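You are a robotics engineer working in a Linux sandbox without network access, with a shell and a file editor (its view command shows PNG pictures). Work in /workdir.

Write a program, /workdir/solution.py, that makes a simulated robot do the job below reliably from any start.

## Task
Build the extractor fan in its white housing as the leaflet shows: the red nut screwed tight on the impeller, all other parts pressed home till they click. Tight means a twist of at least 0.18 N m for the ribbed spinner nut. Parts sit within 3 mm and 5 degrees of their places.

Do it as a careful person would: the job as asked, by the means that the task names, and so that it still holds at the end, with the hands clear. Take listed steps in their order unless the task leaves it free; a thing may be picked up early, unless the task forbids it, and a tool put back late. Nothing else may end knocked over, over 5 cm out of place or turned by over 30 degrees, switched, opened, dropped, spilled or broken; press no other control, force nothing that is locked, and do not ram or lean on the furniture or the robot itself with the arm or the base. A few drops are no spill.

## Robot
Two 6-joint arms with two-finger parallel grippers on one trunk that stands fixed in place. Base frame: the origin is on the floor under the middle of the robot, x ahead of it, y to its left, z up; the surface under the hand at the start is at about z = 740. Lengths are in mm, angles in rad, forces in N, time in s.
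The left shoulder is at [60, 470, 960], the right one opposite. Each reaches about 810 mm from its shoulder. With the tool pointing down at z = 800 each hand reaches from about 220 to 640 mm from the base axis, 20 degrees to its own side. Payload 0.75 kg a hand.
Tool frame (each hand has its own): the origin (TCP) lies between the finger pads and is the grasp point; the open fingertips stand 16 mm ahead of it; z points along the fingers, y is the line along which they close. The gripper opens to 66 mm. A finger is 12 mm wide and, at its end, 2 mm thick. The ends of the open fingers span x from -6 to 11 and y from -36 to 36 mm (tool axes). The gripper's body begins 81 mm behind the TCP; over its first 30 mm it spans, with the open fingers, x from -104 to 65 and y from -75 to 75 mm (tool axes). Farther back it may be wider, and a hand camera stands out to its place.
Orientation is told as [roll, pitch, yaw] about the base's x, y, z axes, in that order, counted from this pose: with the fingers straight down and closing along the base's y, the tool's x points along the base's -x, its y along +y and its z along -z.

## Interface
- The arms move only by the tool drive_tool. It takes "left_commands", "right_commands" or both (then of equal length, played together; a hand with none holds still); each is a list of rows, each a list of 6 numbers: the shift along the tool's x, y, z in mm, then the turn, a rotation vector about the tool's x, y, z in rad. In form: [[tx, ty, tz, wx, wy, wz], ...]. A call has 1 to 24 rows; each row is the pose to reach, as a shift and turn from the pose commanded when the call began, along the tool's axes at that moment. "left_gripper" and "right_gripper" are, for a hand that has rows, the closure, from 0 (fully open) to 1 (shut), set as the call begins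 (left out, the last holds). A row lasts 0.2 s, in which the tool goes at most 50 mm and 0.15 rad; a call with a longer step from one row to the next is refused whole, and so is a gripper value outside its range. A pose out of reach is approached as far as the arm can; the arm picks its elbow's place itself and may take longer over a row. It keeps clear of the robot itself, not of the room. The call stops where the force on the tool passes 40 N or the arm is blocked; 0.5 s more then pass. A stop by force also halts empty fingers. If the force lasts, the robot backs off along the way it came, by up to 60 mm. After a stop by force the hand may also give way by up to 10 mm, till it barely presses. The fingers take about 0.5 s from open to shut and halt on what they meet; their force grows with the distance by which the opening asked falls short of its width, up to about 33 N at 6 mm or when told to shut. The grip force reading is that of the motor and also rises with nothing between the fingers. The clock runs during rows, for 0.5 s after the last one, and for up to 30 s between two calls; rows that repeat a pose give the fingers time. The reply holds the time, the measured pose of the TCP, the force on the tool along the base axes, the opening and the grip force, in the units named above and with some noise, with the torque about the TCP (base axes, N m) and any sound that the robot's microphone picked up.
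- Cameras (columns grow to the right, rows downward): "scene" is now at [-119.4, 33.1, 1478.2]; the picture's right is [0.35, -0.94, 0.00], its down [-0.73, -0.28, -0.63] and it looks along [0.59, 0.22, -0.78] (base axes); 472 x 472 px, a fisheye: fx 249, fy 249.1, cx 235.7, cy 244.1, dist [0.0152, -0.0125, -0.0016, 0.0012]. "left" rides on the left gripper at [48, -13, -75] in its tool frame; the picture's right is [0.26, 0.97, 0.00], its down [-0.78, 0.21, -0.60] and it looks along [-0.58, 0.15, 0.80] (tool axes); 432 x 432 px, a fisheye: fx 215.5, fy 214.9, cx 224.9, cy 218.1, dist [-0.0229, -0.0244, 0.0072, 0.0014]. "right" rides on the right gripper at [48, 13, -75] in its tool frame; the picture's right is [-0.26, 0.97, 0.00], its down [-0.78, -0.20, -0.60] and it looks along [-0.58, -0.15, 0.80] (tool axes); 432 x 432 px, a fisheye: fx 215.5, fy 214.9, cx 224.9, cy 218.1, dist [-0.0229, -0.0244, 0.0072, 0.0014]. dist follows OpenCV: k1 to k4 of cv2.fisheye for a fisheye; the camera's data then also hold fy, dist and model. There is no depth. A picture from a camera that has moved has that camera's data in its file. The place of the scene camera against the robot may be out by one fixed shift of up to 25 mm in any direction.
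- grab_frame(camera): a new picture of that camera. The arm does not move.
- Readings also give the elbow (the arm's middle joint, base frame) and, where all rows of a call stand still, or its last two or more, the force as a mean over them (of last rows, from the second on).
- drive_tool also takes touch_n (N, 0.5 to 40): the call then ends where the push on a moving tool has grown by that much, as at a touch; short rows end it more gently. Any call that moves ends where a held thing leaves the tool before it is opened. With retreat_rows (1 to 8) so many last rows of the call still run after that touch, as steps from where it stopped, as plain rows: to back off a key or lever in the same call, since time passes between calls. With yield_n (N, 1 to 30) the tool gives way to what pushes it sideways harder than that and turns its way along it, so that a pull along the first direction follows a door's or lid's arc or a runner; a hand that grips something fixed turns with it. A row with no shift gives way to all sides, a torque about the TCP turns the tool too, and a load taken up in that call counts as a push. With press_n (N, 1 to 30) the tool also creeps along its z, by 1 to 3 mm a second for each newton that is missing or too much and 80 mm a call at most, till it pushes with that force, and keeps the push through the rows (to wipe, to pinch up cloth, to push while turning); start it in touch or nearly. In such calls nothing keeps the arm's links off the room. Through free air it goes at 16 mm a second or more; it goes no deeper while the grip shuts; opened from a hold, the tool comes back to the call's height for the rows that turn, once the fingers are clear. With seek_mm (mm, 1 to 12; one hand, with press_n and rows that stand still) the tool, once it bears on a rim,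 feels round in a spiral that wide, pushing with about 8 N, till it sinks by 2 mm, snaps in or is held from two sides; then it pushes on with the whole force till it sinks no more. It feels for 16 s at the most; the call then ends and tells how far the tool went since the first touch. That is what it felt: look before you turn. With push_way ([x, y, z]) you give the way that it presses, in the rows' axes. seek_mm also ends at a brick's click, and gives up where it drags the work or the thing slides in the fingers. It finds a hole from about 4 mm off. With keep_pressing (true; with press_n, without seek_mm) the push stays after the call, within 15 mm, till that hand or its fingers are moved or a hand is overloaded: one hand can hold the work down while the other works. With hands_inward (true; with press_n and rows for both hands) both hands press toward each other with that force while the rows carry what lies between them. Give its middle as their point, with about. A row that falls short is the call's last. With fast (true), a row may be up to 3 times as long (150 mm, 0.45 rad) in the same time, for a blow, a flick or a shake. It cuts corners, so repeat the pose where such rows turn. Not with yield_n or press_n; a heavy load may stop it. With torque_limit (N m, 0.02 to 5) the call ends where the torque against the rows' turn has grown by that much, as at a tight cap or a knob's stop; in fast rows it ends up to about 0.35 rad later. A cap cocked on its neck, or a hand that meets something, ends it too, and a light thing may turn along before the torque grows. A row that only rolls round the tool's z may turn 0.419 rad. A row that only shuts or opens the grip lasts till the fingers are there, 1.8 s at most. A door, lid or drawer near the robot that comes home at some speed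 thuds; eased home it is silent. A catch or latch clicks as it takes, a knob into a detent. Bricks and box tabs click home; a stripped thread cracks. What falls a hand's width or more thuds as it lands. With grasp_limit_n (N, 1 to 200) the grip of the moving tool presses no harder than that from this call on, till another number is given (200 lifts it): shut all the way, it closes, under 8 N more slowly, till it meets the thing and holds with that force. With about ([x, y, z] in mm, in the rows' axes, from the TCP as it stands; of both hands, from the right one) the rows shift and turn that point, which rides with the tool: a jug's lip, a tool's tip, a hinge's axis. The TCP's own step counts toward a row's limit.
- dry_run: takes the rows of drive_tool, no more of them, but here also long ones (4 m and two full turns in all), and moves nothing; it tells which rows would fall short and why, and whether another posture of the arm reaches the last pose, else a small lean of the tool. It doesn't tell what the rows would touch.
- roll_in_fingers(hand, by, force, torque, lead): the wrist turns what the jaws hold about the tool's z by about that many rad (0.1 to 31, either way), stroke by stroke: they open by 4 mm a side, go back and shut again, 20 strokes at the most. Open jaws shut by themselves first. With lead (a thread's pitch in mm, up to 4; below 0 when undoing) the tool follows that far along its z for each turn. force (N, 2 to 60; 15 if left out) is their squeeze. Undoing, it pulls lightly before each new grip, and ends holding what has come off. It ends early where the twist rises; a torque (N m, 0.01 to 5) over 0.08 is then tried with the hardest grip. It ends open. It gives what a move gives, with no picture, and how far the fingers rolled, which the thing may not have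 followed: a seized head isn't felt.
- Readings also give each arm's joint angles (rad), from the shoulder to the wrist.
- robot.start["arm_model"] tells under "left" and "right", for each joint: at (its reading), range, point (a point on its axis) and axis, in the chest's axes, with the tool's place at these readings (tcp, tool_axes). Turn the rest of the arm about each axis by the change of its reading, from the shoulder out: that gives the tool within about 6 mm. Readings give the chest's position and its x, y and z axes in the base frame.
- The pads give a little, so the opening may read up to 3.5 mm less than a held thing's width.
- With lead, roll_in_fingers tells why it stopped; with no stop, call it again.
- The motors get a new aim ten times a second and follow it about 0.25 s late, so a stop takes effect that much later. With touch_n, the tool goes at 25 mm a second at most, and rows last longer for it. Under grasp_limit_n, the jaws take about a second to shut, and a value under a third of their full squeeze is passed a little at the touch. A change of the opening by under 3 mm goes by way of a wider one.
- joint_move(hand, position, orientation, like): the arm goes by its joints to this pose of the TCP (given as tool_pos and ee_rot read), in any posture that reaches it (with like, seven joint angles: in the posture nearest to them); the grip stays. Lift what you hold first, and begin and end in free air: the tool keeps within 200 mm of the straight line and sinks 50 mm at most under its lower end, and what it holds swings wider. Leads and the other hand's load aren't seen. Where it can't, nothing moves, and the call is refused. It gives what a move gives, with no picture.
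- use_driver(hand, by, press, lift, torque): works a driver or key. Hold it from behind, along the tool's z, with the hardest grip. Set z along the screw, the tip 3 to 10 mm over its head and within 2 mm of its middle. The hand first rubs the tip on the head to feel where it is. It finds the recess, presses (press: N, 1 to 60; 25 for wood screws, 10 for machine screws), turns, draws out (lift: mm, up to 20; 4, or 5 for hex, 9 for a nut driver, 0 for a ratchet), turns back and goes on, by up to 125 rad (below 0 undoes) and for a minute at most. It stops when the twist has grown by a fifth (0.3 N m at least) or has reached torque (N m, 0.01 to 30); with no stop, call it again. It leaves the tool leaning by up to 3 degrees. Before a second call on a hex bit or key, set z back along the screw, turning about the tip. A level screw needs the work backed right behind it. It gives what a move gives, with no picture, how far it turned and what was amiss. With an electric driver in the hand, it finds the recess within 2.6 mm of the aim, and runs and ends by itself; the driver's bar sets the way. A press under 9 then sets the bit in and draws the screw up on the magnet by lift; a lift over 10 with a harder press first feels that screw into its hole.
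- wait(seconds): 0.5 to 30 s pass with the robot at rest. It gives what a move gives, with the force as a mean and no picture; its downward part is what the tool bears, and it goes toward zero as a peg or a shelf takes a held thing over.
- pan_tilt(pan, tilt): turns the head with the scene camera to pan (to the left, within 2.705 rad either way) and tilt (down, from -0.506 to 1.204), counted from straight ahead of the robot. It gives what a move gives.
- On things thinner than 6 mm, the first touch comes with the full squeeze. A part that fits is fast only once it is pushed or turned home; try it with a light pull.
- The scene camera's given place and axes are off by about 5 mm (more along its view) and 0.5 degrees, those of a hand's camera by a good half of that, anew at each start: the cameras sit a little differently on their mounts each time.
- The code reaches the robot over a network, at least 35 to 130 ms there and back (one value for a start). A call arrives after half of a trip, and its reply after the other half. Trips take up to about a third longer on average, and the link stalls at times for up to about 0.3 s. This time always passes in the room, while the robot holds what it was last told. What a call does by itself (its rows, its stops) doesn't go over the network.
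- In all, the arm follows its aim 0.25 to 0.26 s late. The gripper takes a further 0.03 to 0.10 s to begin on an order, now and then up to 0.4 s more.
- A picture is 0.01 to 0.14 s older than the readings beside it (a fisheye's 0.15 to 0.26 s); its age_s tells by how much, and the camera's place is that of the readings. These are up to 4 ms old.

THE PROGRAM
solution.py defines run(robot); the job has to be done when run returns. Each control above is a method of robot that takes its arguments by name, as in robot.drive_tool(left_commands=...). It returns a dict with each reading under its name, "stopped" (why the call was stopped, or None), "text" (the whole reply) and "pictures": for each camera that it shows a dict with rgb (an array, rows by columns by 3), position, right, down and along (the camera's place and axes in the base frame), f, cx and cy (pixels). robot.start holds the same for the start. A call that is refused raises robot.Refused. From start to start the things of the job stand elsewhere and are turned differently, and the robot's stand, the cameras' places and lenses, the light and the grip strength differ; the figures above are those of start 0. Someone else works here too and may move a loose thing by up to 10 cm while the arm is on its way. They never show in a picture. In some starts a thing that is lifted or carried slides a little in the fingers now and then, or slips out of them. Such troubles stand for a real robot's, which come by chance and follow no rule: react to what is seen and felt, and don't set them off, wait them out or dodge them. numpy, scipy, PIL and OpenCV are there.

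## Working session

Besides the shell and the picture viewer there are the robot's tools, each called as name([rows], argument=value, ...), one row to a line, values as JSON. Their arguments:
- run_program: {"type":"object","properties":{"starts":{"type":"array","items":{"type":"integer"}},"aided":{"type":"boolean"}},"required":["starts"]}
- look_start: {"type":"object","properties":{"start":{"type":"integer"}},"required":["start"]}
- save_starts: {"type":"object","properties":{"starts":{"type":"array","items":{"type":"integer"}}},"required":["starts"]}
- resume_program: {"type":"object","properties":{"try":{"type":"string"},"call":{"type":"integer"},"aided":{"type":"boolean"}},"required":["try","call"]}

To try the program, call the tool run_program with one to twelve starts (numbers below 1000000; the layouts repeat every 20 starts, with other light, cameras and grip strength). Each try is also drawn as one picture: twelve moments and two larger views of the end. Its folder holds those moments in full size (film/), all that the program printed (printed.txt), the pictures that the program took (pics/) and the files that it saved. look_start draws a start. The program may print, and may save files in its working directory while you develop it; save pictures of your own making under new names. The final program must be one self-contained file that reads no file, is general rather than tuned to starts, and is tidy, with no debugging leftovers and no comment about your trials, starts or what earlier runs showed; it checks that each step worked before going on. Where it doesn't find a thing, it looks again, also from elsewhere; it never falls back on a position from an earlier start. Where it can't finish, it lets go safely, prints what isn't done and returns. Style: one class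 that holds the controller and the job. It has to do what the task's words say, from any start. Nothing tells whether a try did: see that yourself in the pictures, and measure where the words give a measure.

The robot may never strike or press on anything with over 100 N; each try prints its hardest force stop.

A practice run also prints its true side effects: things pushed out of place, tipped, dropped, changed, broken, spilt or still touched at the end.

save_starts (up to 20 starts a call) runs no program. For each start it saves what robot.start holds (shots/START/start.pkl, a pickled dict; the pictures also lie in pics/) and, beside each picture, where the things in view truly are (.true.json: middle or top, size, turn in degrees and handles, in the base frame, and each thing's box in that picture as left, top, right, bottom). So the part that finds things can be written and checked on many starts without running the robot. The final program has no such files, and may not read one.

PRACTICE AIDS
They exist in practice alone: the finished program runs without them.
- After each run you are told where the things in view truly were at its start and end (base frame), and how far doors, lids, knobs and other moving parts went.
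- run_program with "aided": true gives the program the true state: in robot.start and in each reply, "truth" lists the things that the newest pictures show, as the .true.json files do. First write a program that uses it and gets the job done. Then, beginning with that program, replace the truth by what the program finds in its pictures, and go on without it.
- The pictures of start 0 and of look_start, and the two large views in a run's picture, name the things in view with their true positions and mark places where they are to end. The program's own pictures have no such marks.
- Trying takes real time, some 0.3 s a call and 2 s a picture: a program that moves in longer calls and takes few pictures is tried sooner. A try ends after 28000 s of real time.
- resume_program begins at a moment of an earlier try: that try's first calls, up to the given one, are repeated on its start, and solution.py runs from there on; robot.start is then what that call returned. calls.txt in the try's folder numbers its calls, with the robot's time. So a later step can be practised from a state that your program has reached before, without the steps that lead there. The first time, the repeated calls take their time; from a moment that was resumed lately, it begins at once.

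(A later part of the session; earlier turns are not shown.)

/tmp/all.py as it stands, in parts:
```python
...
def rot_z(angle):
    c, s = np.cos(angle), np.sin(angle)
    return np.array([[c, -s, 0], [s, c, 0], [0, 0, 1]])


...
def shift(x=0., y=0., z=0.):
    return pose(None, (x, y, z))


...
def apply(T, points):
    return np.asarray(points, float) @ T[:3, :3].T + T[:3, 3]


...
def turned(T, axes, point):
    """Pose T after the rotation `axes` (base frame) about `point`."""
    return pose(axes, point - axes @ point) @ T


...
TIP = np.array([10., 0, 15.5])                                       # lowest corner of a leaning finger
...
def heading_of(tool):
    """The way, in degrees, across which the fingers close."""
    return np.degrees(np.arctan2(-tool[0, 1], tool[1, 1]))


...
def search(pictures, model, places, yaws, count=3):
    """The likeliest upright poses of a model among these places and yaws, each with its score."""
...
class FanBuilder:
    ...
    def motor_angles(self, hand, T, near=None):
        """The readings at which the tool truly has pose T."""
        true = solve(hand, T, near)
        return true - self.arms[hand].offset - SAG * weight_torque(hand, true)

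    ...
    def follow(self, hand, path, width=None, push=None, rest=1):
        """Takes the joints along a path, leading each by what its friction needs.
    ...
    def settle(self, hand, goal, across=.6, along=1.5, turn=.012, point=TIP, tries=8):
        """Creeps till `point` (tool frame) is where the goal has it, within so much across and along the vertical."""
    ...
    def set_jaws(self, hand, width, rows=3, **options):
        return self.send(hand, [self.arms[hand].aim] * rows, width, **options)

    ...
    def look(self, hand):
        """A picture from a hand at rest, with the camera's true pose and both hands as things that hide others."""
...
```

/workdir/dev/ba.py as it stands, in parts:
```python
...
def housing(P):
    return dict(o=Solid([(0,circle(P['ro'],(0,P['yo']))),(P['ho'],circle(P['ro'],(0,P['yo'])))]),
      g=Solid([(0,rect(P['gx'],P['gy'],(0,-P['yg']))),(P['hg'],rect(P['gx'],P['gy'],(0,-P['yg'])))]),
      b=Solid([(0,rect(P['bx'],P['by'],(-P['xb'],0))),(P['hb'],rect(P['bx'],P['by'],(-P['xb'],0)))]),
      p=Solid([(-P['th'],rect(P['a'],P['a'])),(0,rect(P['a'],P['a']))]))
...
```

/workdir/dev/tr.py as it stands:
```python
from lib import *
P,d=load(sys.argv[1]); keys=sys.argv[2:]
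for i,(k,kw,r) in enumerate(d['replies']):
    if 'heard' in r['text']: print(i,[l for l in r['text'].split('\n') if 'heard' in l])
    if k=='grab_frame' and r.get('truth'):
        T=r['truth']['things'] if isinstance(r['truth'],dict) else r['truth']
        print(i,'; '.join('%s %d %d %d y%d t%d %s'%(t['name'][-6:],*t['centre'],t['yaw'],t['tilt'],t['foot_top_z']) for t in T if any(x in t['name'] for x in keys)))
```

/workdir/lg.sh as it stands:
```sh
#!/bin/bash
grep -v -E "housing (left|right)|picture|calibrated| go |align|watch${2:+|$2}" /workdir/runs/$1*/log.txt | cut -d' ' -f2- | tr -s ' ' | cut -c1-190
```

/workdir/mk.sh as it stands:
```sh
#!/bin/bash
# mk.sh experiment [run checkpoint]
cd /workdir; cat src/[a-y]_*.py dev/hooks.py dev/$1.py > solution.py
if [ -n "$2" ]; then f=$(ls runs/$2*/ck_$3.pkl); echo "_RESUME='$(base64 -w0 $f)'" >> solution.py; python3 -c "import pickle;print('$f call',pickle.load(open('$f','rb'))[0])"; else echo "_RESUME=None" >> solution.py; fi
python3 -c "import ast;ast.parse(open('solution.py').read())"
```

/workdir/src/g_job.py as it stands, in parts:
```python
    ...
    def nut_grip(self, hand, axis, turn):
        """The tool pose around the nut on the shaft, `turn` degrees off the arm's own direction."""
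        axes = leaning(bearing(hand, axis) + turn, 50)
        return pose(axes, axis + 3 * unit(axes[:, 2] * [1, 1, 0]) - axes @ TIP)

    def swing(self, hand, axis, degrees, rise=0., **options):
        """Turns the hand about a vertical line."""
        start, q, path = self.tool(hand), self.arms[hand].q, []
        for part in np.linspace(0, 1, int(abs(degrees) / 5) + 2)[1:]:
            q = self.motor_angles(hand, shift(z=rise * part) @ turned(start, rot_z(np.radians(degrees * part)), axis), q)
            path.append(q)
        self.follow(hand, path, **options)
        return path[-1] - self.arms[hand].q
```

```bash
cd /workdir && ./lg.sh 018 "truth|settled"; python3 dev/tr.py 018 motor nut | tail -10
```

```text
c315 held nut 0.56 28 [-0.26 0.26 -0.16 0.59 0.06 -0. ] T[-0.2 -0.3 32.7 0.2 0.3 8.6]
c320 lower 0.00 [ 0.09 0.44 11.27 -0.14 -0.08 0.16] [-5.0, -4.7, 3.8] 23.60
c321 lower 0 [ 0.18 0.36 10.07 -0.01 0.13 -0.25] [-9.2, -7.9, 4.7] 23.60
c322 lower 0 [ 0.39 0.43 10.07 -0.01 0.13 -0.25] [-7.1, -6.2, 5.4] 23.60
c323 lower 0.00 [ 0.89 0.49 10.16 -0.06 -0.16 -0.26] [6.8, 7.9, -0.4] 23.60
c331 checkpoint nuton
c337 stroke 0 23.20 23.20 [-0.02 -2.31 4.51 -5.87 -9.35 15.58] [ 4.13 0.92 -1.28] 6.80
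c347 stroke 1 24.80 23.20 [ 0.26 -9.72 19.52 -17.14 -22.06 27.81] [ 3.59 0.73 -0.55] 6.50
c356 stroke 2 24.80 24.40 [ 0.59 -1.29 0.03 4.92 -3.96 2.82] [ 3.11 0.38 -0.53] 6.80
c367 stroke 3 24.80 24.00 [ 1.36 -5.06 13.65 -10.47 -13.92 19.61] [4.58 0.89 1.27] 5.60
c374 stroke 4 24.00 23.20 [ 3.06 0.54 3.75 -17.47 -4.6 23.24] [3.98 0.57 0.24] 6.00
c377 checkpoint s
2  motor 580 0 786 y-63 t0 [750.0, 822.0]; er nut 581 0 845 y-70 t1 [837.0, 854.0]
4  motor 580 0 786 y-63 t0 [750.0, 822.0]; er nut 581 0 845 y-70 t1 [837.0, 853.0]
14  motor 580 0 786 y-63 t0 [750.0, 822.0]; er nut 580 0 830 y-71 t0 [822.0, 838.0]
17  motor 580 0 786 y-63 t0 [750.0, 822.0]; er nut 580 0 830 y-71 t0 [822.0, 838.0]
19  motor 580 0 786 y-63 t0 [750.0, 822.0]; er nut 580 0 830 y-71 t0 [822.0, 838.0]
28  motor 580 0 786 y-63 t0 [750.0, 822.0]; er nut 580 0 829 y-143 t0 [821.0, 837.0]
47  motor 580 0 786 y-63 t0 [750.0, 822.0]; er nut 580 0 829 y111 t0 [821.0, 837.0]
65  motor 580 0 786 y-63 t0 [750.0, 822.0]; er nut 580 0 829 y-12 t0 [821.0, 837.0]
```

```bash
cd /workdir && python3 - <<'E'
s=open('/workdir/src/g_job.py').read()
i=s.index("    def swing(")
s=s[:i]+'''    def arc(self, hand, axis, degrees, rise=0.):
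        """A path that turns the hand about a vertical line."""
        start, path = self.tool(hand), [self.arms[hand].q]
        for part in np.linspace(0, 1, int(abs(degrees) / 5.5) + 2)[1:]:
            T = shift(z=rise * part) @ turned(start, rot_z(np.radians(degrees * part)), axis)
            path.append(self.motor_angles(hand, T, path[-1]))
        return path[1:]

    def regrip_nut(self, hand, axis):
        """Opens, turns back, and shuts gently on the nut again."""
        goal = self.nut_grip(hand, axis, 32)
        self.set_jaws(hand, 34, 1)
        tool = self.tool(hand)
        self.follow(hand, self.arc(hand, axis, heading_of(goal) - heading_of(tool), (goal - tool)[2, 3]))
        self.settle(hand, goal, 1.2, 1.2, .04, tries=4)
        self.set_jaws(hand, 0, 2, grasp_limit_n=7.5)

'''
open('/workdir/src/g_job.py','w').write(s)
E
cat > dev/e7.py <<'E'
def experiment(b):
    h='right'; arm=b.arms[h]
    axis=apply(b.housing,(0,0,13))
    for k in range(44):
        axis[2]=b.housing[2,3]+9+max(3,8-k*.2)
        b.regrip_nut(h,axis); w=arm.width
        path=b.arc(h,axis,-64); b.follow(h,path,push=np.array([0,0,-2.,0,0,0]))
        b.note('stroke',k,w,arm.width,(path[-1]-arm.q)*1e3,apply(b.tool(h),TIP)-axis,b.reply['right_moment'][2])
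        if k%3==0 or k>30: b.look(h)
        if k in (28,34,43): b.note('checkpoint','s%d'%k)
E
./mk.sh e7 018 s
```

```text
runs/018_start0/ck_s.pkl call 377
```

resume_program(try="018_start0", call=377, aided=true)

```text
start 0: the program ran to its end; ended at 1042 s after 345 calls; force stops 0; side effects: wf nut is still touched; picture: runs/019_start0/film.png
truly, at the start (base frame, mm): fan impeller middle [629.0, 205.0, 753.0], turned -88.0 degrees; fan motor middle [433.0, 157.0, 776.0], turned -91.0 degrees; ribbed spinner nut middle [580.0, -434.0, 748.0], turned -77.0 degrees; capacitor middle [575.0, -363.0, 752.0], turned -86.0 degrees; timer module middle [680.0, -317.0, 752.0], turned -70.0 degrees; switch module middle [716.0, -268.0, 752.0], turned -90.0 degrees; fan cover middle [512.0, -214.0, 761.0], turned -115.0 degrees; grille slat middle [502.0, 326.0, 760.0], turned -85.0 degrees; grille slat middle [530.0, 329.0, 760.0], turned -85.0 degrees; grille slat middle [558.0, 331.0, 760.0], turned -85.0 degrees; grille slat middle [586.0, 333.0, 760.0], turned -85.0 degrees; grille slat middle [614.0, 336.0, 760.0], turned -85.0 degrees
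truly, at the end (base frame, mm): fan impeller middle [581.0, -1.0, 801.0], turned 152.0 degrees; fan motor middle [580.0, 0.0, 786.0], turned -172.0 degrees; ribbed spinner nut middle [580.0, 0.0, 822.0], turned 151.0 degrees; timer module middle [680.0, -317.0, 752.0], turned -70.0 degrees; switch module middle [716.0, -268.0, 752.0], turned -90.0 degrees; fan cover middle [512.0, -214.0, 761.0], turned -115.0 degrees; grille slat middle [502.0, 326.0, 760.0], turned -85.0 degrees; grille slat middle [530.0, 329.0, 760.0], turned -85.0 degrees; grille slat middle [558.0, 331.0, 760.0], turned -85.0 degrees; grille slat middle [586.0, 333.0, 760.0], turned -85.0 degrees; grille slat middle [614.0, 336.0, 760.0], turned -85.0 degrees; leaflet middle [835.0, 65.0, 873.0], turned -82.0 degrees; slat stand middle [558.0, 331.0, 748.0], turned -85.0 degrees
```

```bash
cd /workdir && ./lg.sh 019 "truth|settled" | tail -18; python3 dev/tr.py 019 motor nut impel | sed 's/\[[^]]*\]//g' | tr -s ' '
```

```text
c628 stroke 32 25.20 23.60 [ 1.61 0.04 1.69 -14.16 -3.14 13.35] [ 3.32 0.96 -2.22] 0.13
c638 stroke 33 24.80 24.80 [ 2.51 1.22 -1.55 -8.74 3.77 14.89] [4.19 1.36 0.8 ] 0.17
c646 stroke 34 24.40 24.40 [ 2.26 -3.19 6.33 -14.7 -1.65 22.76] [ 3.61 1.27 -0.34] 0.20
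c649 checkpoint s34
 c654 !! heard: pop
c654 stroke 35 23.60 24.00 [ 4.55 1.89 1.29 -16.44 -0.01 22.2 ] [ 5.54 0.39 -1.02] 0.14
 c661 !! heard: snap
c661 stroke 36 24.40 25.20 [ -1.15 -2.25 4.33 -14.68 -1.14 21.19] [ 0.81 0.81 -3.86] 0.20
c669 stroke 37 24.00 25.20 [ 1.45 -4.23 6.74 -15.34 -5.84 18.59] [ 2.11 0.98 -1.2 ] 0.21
c677 stroke 38 23.60 25.20 [ -0.72 -0.09 0.64 -10.02 -7.47 12.3 ] [ 1.44 0.87 -0.11] 0.12
c684 stroke 39 23.60 25.20 [ 0.07 2. -2.82 -9.54 -3.14 15.22] [ 1.83 1.02 -3.23] 0.20
c694 stroke 40 23.60 24.80 [-0.17 1.08 -0.36 -9.75 -4.88 14.11] [ 0.6 0.85 -4.11] 0.20
c702 stroke 41 24.00 24.80 [ 1.45 -4.82 8.4 -19.8 -8.34 26.43] [ 1.23 0.83 -3.01] 0.25
 c712 !! heard: pop
c712 stroke 42 24.00 24.80 [ 2.2 4.02 -1.65 -20.18 -0.59 16.71] [3.61 1.33 2.1 ] 0.13
 c719 !! heard: snap
c719 stroke 43 23.60 24.80 [ -2.8 -0.07 0.8 -11.05 -5.02 15.14] [ 1.48 0.77 -0.01] 0.15
c722 checkpoint s43
6 peller 579 1 801 y-66 t0 ; motor 580 0 786 y-63 t0 ; er nut 580 0 828 y-70 t0 
25 peller 579 1 801 y-66 t0 ; motor 580 0 786 y-63 t0 ; er nut 580 0 828 y123 t0 
45 peller 579 1 801 y-66 t0 ; motor 580 0 786 y-63 t0 ; er nut 580 0 827 y-57 t0 
66 peller 579 1 801 y-66 t0 ; motor 580 0 786 y-63 t0 ; er nut 580 0 827 y145 t0 
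89 peller 579 1 801 y-66 t0 ; motor 580 0 786 y-63 t0 ; er nut 580 0 826 y-28 t0 
115 peller 579 1 801 y-66 t0 ; motor 580 0 786 y-63 t0 ; er nut 580 0 825 y156 t0 
139 peller 579 1 801 y-66 t0 ; motor 580 0 786 y-63 t0 ; er nut 580 0 825 y-16 t0 
162 peller 579 1 801 y-66 t0 ; motor 580 0 786 y-63 t0 ; er nut 580 0 824 y171 t0 
188 peller 579 1 801 y-66 t0 ; motor 580 0 786 y-63 t0 ; er nut 580 0 824 y29 t0 
214 peller 579 1 801 y-66 t0 ; motor 580 0 786 y-63 t0 ; er nut 580 0 823 y-102 t0 
238 peller 581 1 801 y-97 t0 ; motor 580 0 786 y-63 t0 ; er nut 580 0 823 y80 t0 
245 peller 581 2 801 y-97 t0 ; motor 580 0 786 y-63 t0 ; er nut 580 0 822 y33 t0 
252 peller 581 2 801 y-97 t0 ; motor 580 0 786 y-63 t0 ; er nut 580 0 822 y-15 t0 
262 peller 580 2 801 y-97 t0 ; motor 580 0 786 y-63 t0 ; er nut 580 0 822 y-74 t0 
270 peller 581 2 801 y-98 t0 ; motor 580 0 786 y-65 t0 ; er nut 580 0 822 y-89 t0 
276 
278 peller 580 1 801 y-122 t1 ; motor 579 -1 786 y-88 t1 ; er nut 579 -1 822 y-119 t1 
283 
285 peller 581 1 801 y-125 t0 ; motor 580 0 786 y-90 t0 ; er nut 580 0 822 y-124 t0 
293 peller 581 1 801 y-126 t0 ; motor 580 0 786 y-91 t0 ; er nut 580 0 822 y-126 t0 
301 peller 581 1 801 y-128 t0 ; motor 580 0 786 y-93 t0 ; er nut 580 0 822 y-127 t0 
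308 peller 581 1 801 y-129 t0 ; motor 580 0 786 y-94 t0 ; er nut 580 0 822 y-129 t0 
318 peller 581 1 801 y-131 t0 ; motor 580 0 786 y-96 t0 ; er nut 580 0 822 y-132 t0 
326 peller 581 1 801 y-133 t0 ; motor 580 0 786 y-97 t0 ; er nut 580 0 822 y-134 t0 
334 
336 peller 581 0 802 y-175 t1 ; motor 580 0 787 y-139 t1 ; er nut 579 0 823 y-177 t1 
341 
343 peller 581 -1 801 y152 t0 ; motor 580 0 786 y-172 t0 ; er nut 580 0 822 y151 t0 
```

```bash
cd /workdir && python3 - <<'E'
import re,numpy as np
L=[l for l in open('/workdir/runs/019_start0/log.txt') if ' stroke ' in l]
m=np.array([float(l.split()[-1]) for l in L]); lag=np.array([[float(x) for x in re.search(r'\[(.*?)\]',l).group(1).split()] for l in L])
np.set_printoptions(precision=2,suppress=True,linewidth=200)
print(m); print(m[:32].mean(),m[:32].std(),lag[:32].mean(0),lag[:32].std(0)); print(m[36:].mean(),lag[36:].mean(0))
E
cat > dev/e7.py <<'E'
def experiment(b):
    h='right'; arm=b.arms[h]
    axis=apply(b.housing,(0,0,12))
    b.regrip_nut(h,axis)
    b.follow(h,[arm.q],push=np.array([0,0,-2.,0,0,0]))
    b.set_jaws(h,0,3,grasp_limit_n=200)
    start=b.tool(h); h0=heading_of(start)
    for k in range(0,24):
        q=b.motor_angles(h,turned(start,rot_z(np.radians(-2.5*k)),axis),arm.q)
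        b.follow(h,[q],push=np.array([0,0,-7.,0,0,0]))
        r=b.reply
        b.note('t',k*2.5,h0-heading_of(b.tool(h)),arm.width,r['right_finger_force'],(q-arm.q)*1e3,(b.tool(h)-start)[:3,3],r['right_moment'])
        if k%2==0: b.look(h)
E
./mk.sh e7 019 s34
```

```text
[0.16 0.12 0.11 0.12 0.13 0.14 0.12 0.16 0.11 0.18 0.16 0.14 0.17 0.17 0.09 0.16 0.14 0.12 0.15 0.15 0.18 0.15 0.16 0.14 0.18 0.16 0.12 0.13 0.15 0.11 0.16 0.14 0.13 0.17 0.2  0.14 0.2  0.21 0.12
 0.2  0.2  0.25 0.13 0.15]
0.143125 0.022972469936861382 [  1.5   -1.08   5.   -12.84  -4.42  17.47] [1.29 2.38 5.41 6.44 5.53 5.85]
0.1825 [  0.04  -0.55   2.01 -13.79  -4.55  17.46]
runs/019_start0/ck_s34.pkl call 649
```

resume_program(try="019_start0", call=649, aided=true)

```text
start 0: the program ran to its end; ended at 976 s after 54 calls; force stops 0; side effects: wf nut is still touched; picture: runs/020_start0/film.png
truly, at the start (base frame, mm): fan impeller middle [629.0, 205.0, 753.0], turned -88.0 degrees; fan motor middle [433.0, 157.0, 776.0], turned -91.0 degrees; ribbed spinner nut middle [580.0, -434.0, 748.0], turned -77.0 degrees; capacitor middle [575.0, -363.0, 752.0], turned -86.0 degrees; timer module middle [680.0, -317.0, 752.0], turned -70.0 degrees; switch module middle [716.0, -268.0, 752.0], turned -90.0 degrees; fan cover middle [512.0, -214.0, 761.0], turned -115.0 degrees; grille slat middle [502.0, 326.0, 760.0], turned -85.0 degrees; grille slat middle [530.0, 329.0, 760.0], turned -85.0 degrees; grille slat middle [558.0, 331.0, 760.0], turned -85.0 degrees; grille slat middle [586.0, 333.0, 760.0], turned -85.0 degrees; grille slat middle [614.0, 336.0, 760.0], turned -85.0 degrees
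truly, at the end (base frame, mm): fan impeller middle [581.0, 1.0, 801.0], turned -128.0 degrees; fan motor middle [580.0, 0.0, 786.0], turned -91.0 degrees; ribbed spinner nut middle [580.0, 0.0, 822.0], turned -136.0 degrees; timer module middle [680.0, -317.0, 752.0], turned -70.0 degrees; switch module middle [716.0, -268.0, 752.0], turned -90.0 degrees; fan cover middle [512.0, -214.0, 761.0], turned -115.0 degrees; grille slat middle [502.0, 326.0, 760.0], turned -85.0 degrees; grille slat middle [530.0, 329.0, 760.0], turned -85.0 degrees; grille slat middle [558.0, 331.0, 760.0], turned -85.0 degrees; grille slat middle [586.0, 333.0, 760.0], turned -85.0 degrees; grille slat middle [614.0, 336.0, 760.0], turned -85.0 degrees; leaflet middle [835.0, 65.0, 873.0], turned -82.0 degrees; slat stand middle [558.0, 331.0, 748.0], turned -85.0 degrees
```

```bash
cd /workdir && ./lg.sh 020 "truth|settled" ; python3 dev/tr.py 020 motor nut | sed 's/\[[^]]*\]//g' | tr -s ' '
```

```text
 c656 !! heard: pop
c656 t 0.00 -0.49 23.20 30.40 [ 0.4 -0.68 5.57 11.43 -12.01 -3.59] [-0.8 -0.71 -0.01] [0.17, -0.34, -0.17]
 c659 !! heard: snap
c659 t 2.50 2.47 23.20 29.90 [ 1.29 2.52 -4.48 -3.43 -0.75 3.52] [-0.33 -0.7 0.17] [-0.05, -0.04, 0.22]
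c660 t 5.00 4.72 22.80 30.20 [ 0.67 1.49 0.02 6.31 -5.74 -0.56] [-0.62 -0.64 0.14] [-0.04, 0.0, 0.19]
c663 t 7.50 7.43 22.80 29.40 [-0.82 4.82 -5.49 11.72 -0.9 -6.34] [-1.1 -0.76 0.18] [-0.05, 0.07, 0.24]
c664 t 10.00 9.75 22.80 29.20 [ -0.23 2.51 0.45 17.46 -8.29 -10.63] [-1.18 -0.69 0.11] [0.16, -0.09, 0.15]
c667 t 12.50 11.65 22.80 29.40 [ 2.72 0.79 3.07 4.26 -16.7 9.06] [-1.37 -0.77 0.12] [0.04, -0.11, 0.16]
 c668 !! heard: pop
c668 t 15.00 14.55 22.80 29.30 [ 2.66 6.06 -6.23 5.13 -11.45 3.22] [-1.79 -1.76 0.28] [0.06, -0.03, 0.18]
 c669 !! heard: snap
c671 t 17.50 17.21 22.80 29.90 [ 1.82 5.79 -3.91 11.86 -14.34 -7.56] [-2.07 -1.41 0.38] [-0.06, 0.11, 0.16]
c672 t 20.00 19.51 22.80 29.80 [ 1.56 5.61 -2.03 13.89 -18.99 -6.23] [-2.5 -1.16 0.39] [-0.24, 0.03, 0.08]
c675 t 22.50 21.75 22.80 29.50 [ 3.46 1.4 4.86 2.12 -27.2 6.82] [-2.22 -0.85 -0.36] [-0.06, 0.01, 0.15]
c676 t 25.00 24.78 23.20 29.50 [ 0.48 3.23 8.31 34.9 -34.8 -30.25] [-2.45 -1.09 0.36] [0.04, 0.02, 0.1]
c679 t 27.50 26.79 23.20 29.50 [ 2.45 -0.88 13.21 3.95 -38.75 6.53] [-2.24 -0.41 -0.5 ] [-0.17, 0.13, 0.13]
c680 t 30.00 29.56 23.20 30.00 [ 1.21 1.36 9.07 6. -35.08 3.55] [-2.34 -0.74 -0.35] [-0.34, 0.19, 0.07]
c683 t 32.50 32.00 23.20 30.00 [ 0.63 1.08 6.45 -5.63 -27.51 17.43] [-2.32 -0.22 -0.57] [-0.37, 0.22, 0.04]
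c684 t 35.00 34.37 23.20 30.10 [ 1.21 1.55 6.16 -20.54 -28.43 35.39] [-2.41 -0.38 -0.6 ] [0.01, -0.02, 0.11]
c687 t 37.50 36.99 23.20 30.10 [ 0.76 4.83 -1.4 -21.55 -19.72 33.96] [-2.83 -0.51 -0.3 ] [0.05, -0.18, 0.13]
c688 t 40.00 39.64 23.20 30.70 [ -0.69 1.53 6.46 -21.64 -27.56 34.43] [-2.57 0.04 -0.35] [0.0, -0.21, 0.12]
c691 t 42.50 42.26 23.20 31.00 [ -1.83 1.24 4.79 -12.11 -24.82 25.71] [-2.55 0.1 -0.53] [0.16, -0.19, 0.34]
c692 t 45.00 44.77 23.20 30.50 [ -1.89 1.45 4.9 -16.99 -23.5 29.39] [-2.65 0.44 -0.25] [-0.04, 0.04, 0.21]
c695 t 47.50 47.22 23.20 30.60 [ -2.02 1.95 2.3 -13.25 -18.98 26.57] [-2.72 0.63 -0.25] [-0.03, 0.01, 0.19]
c696 t 50.00 49.69 23.20 30.50 [ -2.27 1.85 0.97 -8.58 -15.87 22.91] [-2.69 0.89 -0.27] [0.09, -0.15, 0.22]
c699 t 52.50 52.09 23.20 31.20 [-2.49 3.47 -4.59 0.91 -8.99 14.42] [-2.81 1.09 -0.21] [-0.04, -0.05, 0.26]
c700 t 55.00 54.53 23.20 31.10 [ -0.47 -1.74 10.66 -30.41 -22.38 47.64] [-2.44 1.1 -0.65] [0.0, -0.03, 0.24]
c703 t 57.50 56.85 23.20 31.10 [ -0.65 -0.34 6.23 -23.29 -17.23 43.95] [-2.62 1.27 -0.67] [-0.03, -0.05, 0.27]
6 
8 motor 580 0 786 y-63 t0 ; er nut 580 0 822 y-87 t0 
9 
12 motor 580 0 786 y-64 t0 ; er nut 580 0 822 y-90 t0 
16 motor 580 0 786 y-66 t0 ; er nut 580 0 822 y-94 t0 
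18 
19 
20 motor 580 0 786 y-69 t0 ; er nut 580 0 822 y-99 t0 
24 motor 580 0 786 y-71 t0 ; er nut 580 0 822 y-103 t0 
28 motor 580 0 786 y-73 t0 ; er nut 580 0 822 y-108 t0 
32 motor 580 0 786 y-75 t0 ; er nut 580 0 822 y-112 t0 
36 motor 580 0 786 y-77 t0 ; er nut 580 0 822 y-116 t0 
40 motor 580 0 786 y-80 t0 ; er nut 580 0 822 y-121 t0 
44 motor 580 0 786 y-83 t0 ; er nut 580 0 822 y-125 t0 
48 motor 580 0 786 y-86 t0 ; er nut 580 0 822 y-130 t0 
52 motor 580 0 786 y-90 t0 ; er nut 580 0 822 y-134 t0 
```

```bash
cd /workdir && ls && ls src dev runs && wc -l src/*.py && cat mk.sh lg.sh && cat src/a_geometry.py
```

```text
dev
lg.sh
mk.sh
pics
runs
shots
solution.py
src
start0
v
dev:
ba.py
ba0.pkl
ba1.pkl
ba2.py
cal.py
e1.py
e2.py
e3.py
e4.py
e5.py
e6.py
e7.py
geo.py
hooks.py
kin.py
lib.py
lib0.py
sheet.py
t1.py
t2.py
t3.py
t4.py
t5.py
t6.py
t7.py
t8.py
t9.py
tab.py
tr.py
vh.py
vis.py
zoom.py

runs:
002_start1
003_start0
004_start0
004_start1
004_start2
005_start0
006_start0
007_start0
008_start0
009_start0
010_start0
011_start17
011_start2
011_start8
011_start9
012_start0
013_start0
014_start0
015_start0
016_start0
017_start0
018_start0
019_start0
020_start0

src:
a_geometry.py
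b_vision.py
c_models.py
d_control.py
e_seeing.py
f_handling.py
g_job.py
  187 src/a_geometry.py
  275 src/b_vision.py
  157 src/c_models.py
  192 src/d_control.py
  165 src/e_seeing.py
  117 src/f_handling.py
   46 src/g_job.py
 1139 total
#!/bin/bash
# mk.sh experiment [run checkpoint]
cd /workdir; cat src/[a-y]_*.py dev/hooks.py dev/$1.py > solution.py
if [ -n "$2" ]; then f=$(ls runs/$2*/ck_$3.pkl); echo "_RESUME='$(base64 -w0 $f)'" >> solution.py; python3 -c "import pickle;print('$f call',pickle.load(open('$f','rb'))[0])"; else echo "_RESUME=None" >> solution.py; fi
python3 -c "import ast;ast.parse(open('solution.py').read())"
#!/bin/bash
grep -v -E "housing (left|right)|picture|calibrated| go |align|watch${2:+|$2}" /workdir/runs/$1*/log.txt | cut -d' ' -f2- | tr -s ' ' | cut -c1-190
"""Builds the extractor fan: motor, impeller, nut, three modules, cover, five slats.

Lengths are in mm, angles in rad unless a name says degrees; poses are 4 x 4 matrices in the base frame.
"""
from functools import lru_cache
from itertools import product
from types import SimpleNamespace as Record

import cv2
import numpy as np
from scipy.spatial.transform import Rotation

# ---------------------------------------------------------------- geometry


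def rotation(vector):
    return cv2.Rodrigues(np.asarray(vector, float))[0]


def rot_x(angle):
    c, s = np.cos(angle), np.sin(angle)
    return np.array([[1, 0, 0], [0, c, -s], [0, s, c]])


def rot_y(angle):
    c, s = np.cos(angle), np.sin(angle)
    return np.array([[c, 0, s], [0, 1, 0], [-s, 0, c]])


def rot_z(angle):
    c, s = np.cos(angle), np.sin(angle)
    return np.array([[c, -s, 0], [s, c, 0], [0, 0, 1]])


def pose(axes=None, place=(0, 0, 0)):
    T = np.eye(4)
    if axes is not None:
        T[:3, :3] = axes
    T[:3, 3] = place
    return T


def shift(x=0., y=0., z=0.):
    return pose(None, (x, y, z))


def inverse(T):
    return pose(T[:3, :3].T, -T[:3, :3].T @ T[:3, 3])


def apply(T, points):
    return np.asarray(points, float) @ T[:3, :3].T + T[:3, 3]


def from_twist(twist):
    return pose(rotation(twist[3:]), twist[:3])


def to_twist(T):
    return np.r_[T[:3, 3], Rotation.from_matrix(T[:3, :3]).as_rotvec()]


def turned(T, axes, point):
    """Pose T after the rotation `axes` (base frame) about `point`."""
    return pose(axes, point - axes @ point) @ T


def between(A, B, part):
    turn = to_twist(inverse(A) @ B)[3:]
    return pose(A[:3, :3] @ rotation(turn * part), A[:3, 3] + (B[:3, 3] - A[:3, 3]) * part)


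def yaw_of(T):
    return np.arctan2(T[1, 0] - T[0, 1], T[0, 0] + T[1, 1])


def tilt_of(T):
    return np.arccos(np.clip(T[2, 2], -1, 1))


def wrap(angle, period=2 * np.pi):
    return (angle + period / 2) % period - period / 2


def norm(vectors):
    return np.linalg.norm(vectors, axis=-1)


def unit(vectors):
    return vectors / np.maximum(norm(vectors), 1e-12)[..., None]


# ---------------------------------------------------------------- the arms

HANDS = ('left', 'right')
OTHER = {'left': 'right', 'right': 'left'}
SIDE = {'left': 1, 'right': -1}
SHOULDER = {'left': np.array([60., 470, 960]), 'right': np.array([60., -470, 960])}
UPPER_ARM, FOREARM, HAND = np.array([59.55, 0, 300]), 300., 199.74
LOWEST = np.array([-3., -1.8, .25, -3., -1.8, -3.])
HIGHEST = np.array([3., 1.2217, 3.05, 3., 2.19, 3.])
STIFFNESS = np.array([43., 265, 227, 78, 37, 10.4])                  # N m per rad
SAG = np.radians([0, .03, 0, -.2, .1, 0])                            # unread yield per N m of weight
DOWN = np.diag([-1., 1, -1])
FLANGE = rot_y(np.pi / 2)
MOUNT = {'left': pose(rotation([-.5442, -.4187, 1.2644]), [48.2, -12.8, -74.4]),
         'right': pose(rotation([-.4484, -.5826, 1.7598]), [48.2, 12.6, -75.9])}
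OPENING = 66.
TIP = np.array([10., 0, 15.5])                                       # lowest corner of a leaning finger


def leaning(heading, lean, sway=0.):
    """Tool axes (degrees): fingers lean toward `heading`, close across it, and sway about it."""
    heading, lean, sway = np.radians([heading, lean, sway])
    return rot_z(heading) @ rot_x(sway) @ rot_y(-lean) @ DOWN


def chain(hand, q):
    """Tool pose, joint axes and points on them, for waist, shoulder, elbow and three wrist angles."""
    waist = rot_z(q[0])
    upper = waist @ rot_y(q[1])
    fore = upper @ rot_y(q[2] - np.pi / 2)
    rolled = fore @ rot_x(q[3])
    bent = rolled @ rot_y(q[4])
    elbow = SHOULDER[hand] + upper @ UPPER_ARM
    wrist = elbow + FOREARM * fore[:, 0]
    axes = np.array([waist[:, 2], waist[:, 1], waist[:, 1], fore[:, 0], rolled[:, 1], bent[:, 0]])
    points = np.array([SHOULDER[hand]] * 2 + [elbow] + [wrist] * 3)
    return pose(bent @ rot_x(q[5]) @ FLANGE, wrist + HAND * bent[:, 0]), axes, points


def forward(hand, q):
    return chain(hand, q)[0]


def jacobian(hand, q):
    T, axes, points = chain(hand, q)
    return np.vstack([np.cross(axes, T[:3, 3] - points).T, axes.T])


def solve(hand, T, near=None):
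    """Joint angles for a tool pose, elbow up, the wrist as `near` has it; out of reach, the elbow is straight."""
    wrist = T[:3, 3] - HAND * T[:3, 2] - SHOULDER[hand]
    upper = norm(UPPER_ARM)
    span = np.clip(norm(wrist), 20, upper + FOREARM - 1e-6)
    rise = np.arctan2(wrist[2], np.hypot(wrist[0], wrist[1]))
    at_shoulder = np.arccos((upper ** 2 + span ** 2 - FOREARM ** 2) / (2 * upper * span))
    at_wrist = np.arccos((FOREARM ** 2 + span ** 2 - upper ** 2) / (2 * FOREARM * span))
    waist = np.arctan2(wrist[1], wrist[0])
    shoulder = np.arctan2(UPPER_ARM[2], UPPER_ARM[0]) - rise - at_shoulder
    M = (rot_z(waist) @ rot_y(at_wrist - rise)).T @ T[:3, :3] @ FLANGE.T
    q = np.array([waist, shoulder, np.pi / 2 - rise + at_wrist - shoulder,
                  np.arctan2(M[1, 0], -M[2, 0]), np.arccos(np.clip(M[0, 0], -1, 1)), np.arctan2(M[0, 1], M[0, 2])])
    if near is None:
        return q
    options = [near + wrap(option - near) for option in (q, q * [1, 1, 1, 1, -1, 1] + [0, 0, 0, np.pi, 0, np.pi])]
    return min(options, key=lambda option: norm(option - near))


def weight_torque(hand, q):
    """What the arm's own weight puts on each joint, in N m."""
    T, axes, points = chain(hand, q)
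    masses = ((1., points[1] + .65 * (points[2] - points[1]), 2), (.9, points[2] + .55 * (points[3] - points[2]), 3),
              (.85, apply(T, [-15, 0, -110]), 6))
    torque = np.zeros(6)
    for mass, centre, joints in masses:
        torque[:joints] += (np.cross(centre - points, [0, 0, -9.81e-3 * mass]) * axes).sum(1)[:joints]
    return torque



def slack(hand, q):
    """Middle and half width of the band in which friction lets a joint's aim lie off its angle."""
    load = weight_torque(hand, q) / STIFFNESS
    return (-load * [0, .56, .5, .6, 0, 0] - [0, .004, 0, 0, 0, 0],
            abs(load) * [0, .56, 0, 0, 0, 0] + [.003, .002, .006, .004, .006, .002])


def heading_of(tool):
    """The way, in degrees, across which the fingers close."""
    return np.degrees(np.arctan2(-tool[0, 1], tool[1, 1]))


def bearing(hand, place):
    """The way, in degrees, from a shoulder to a place."""
    return np.degrees(np.arctan2(*(place[:3] - SHOULDER[hand])[1::-1]))
```

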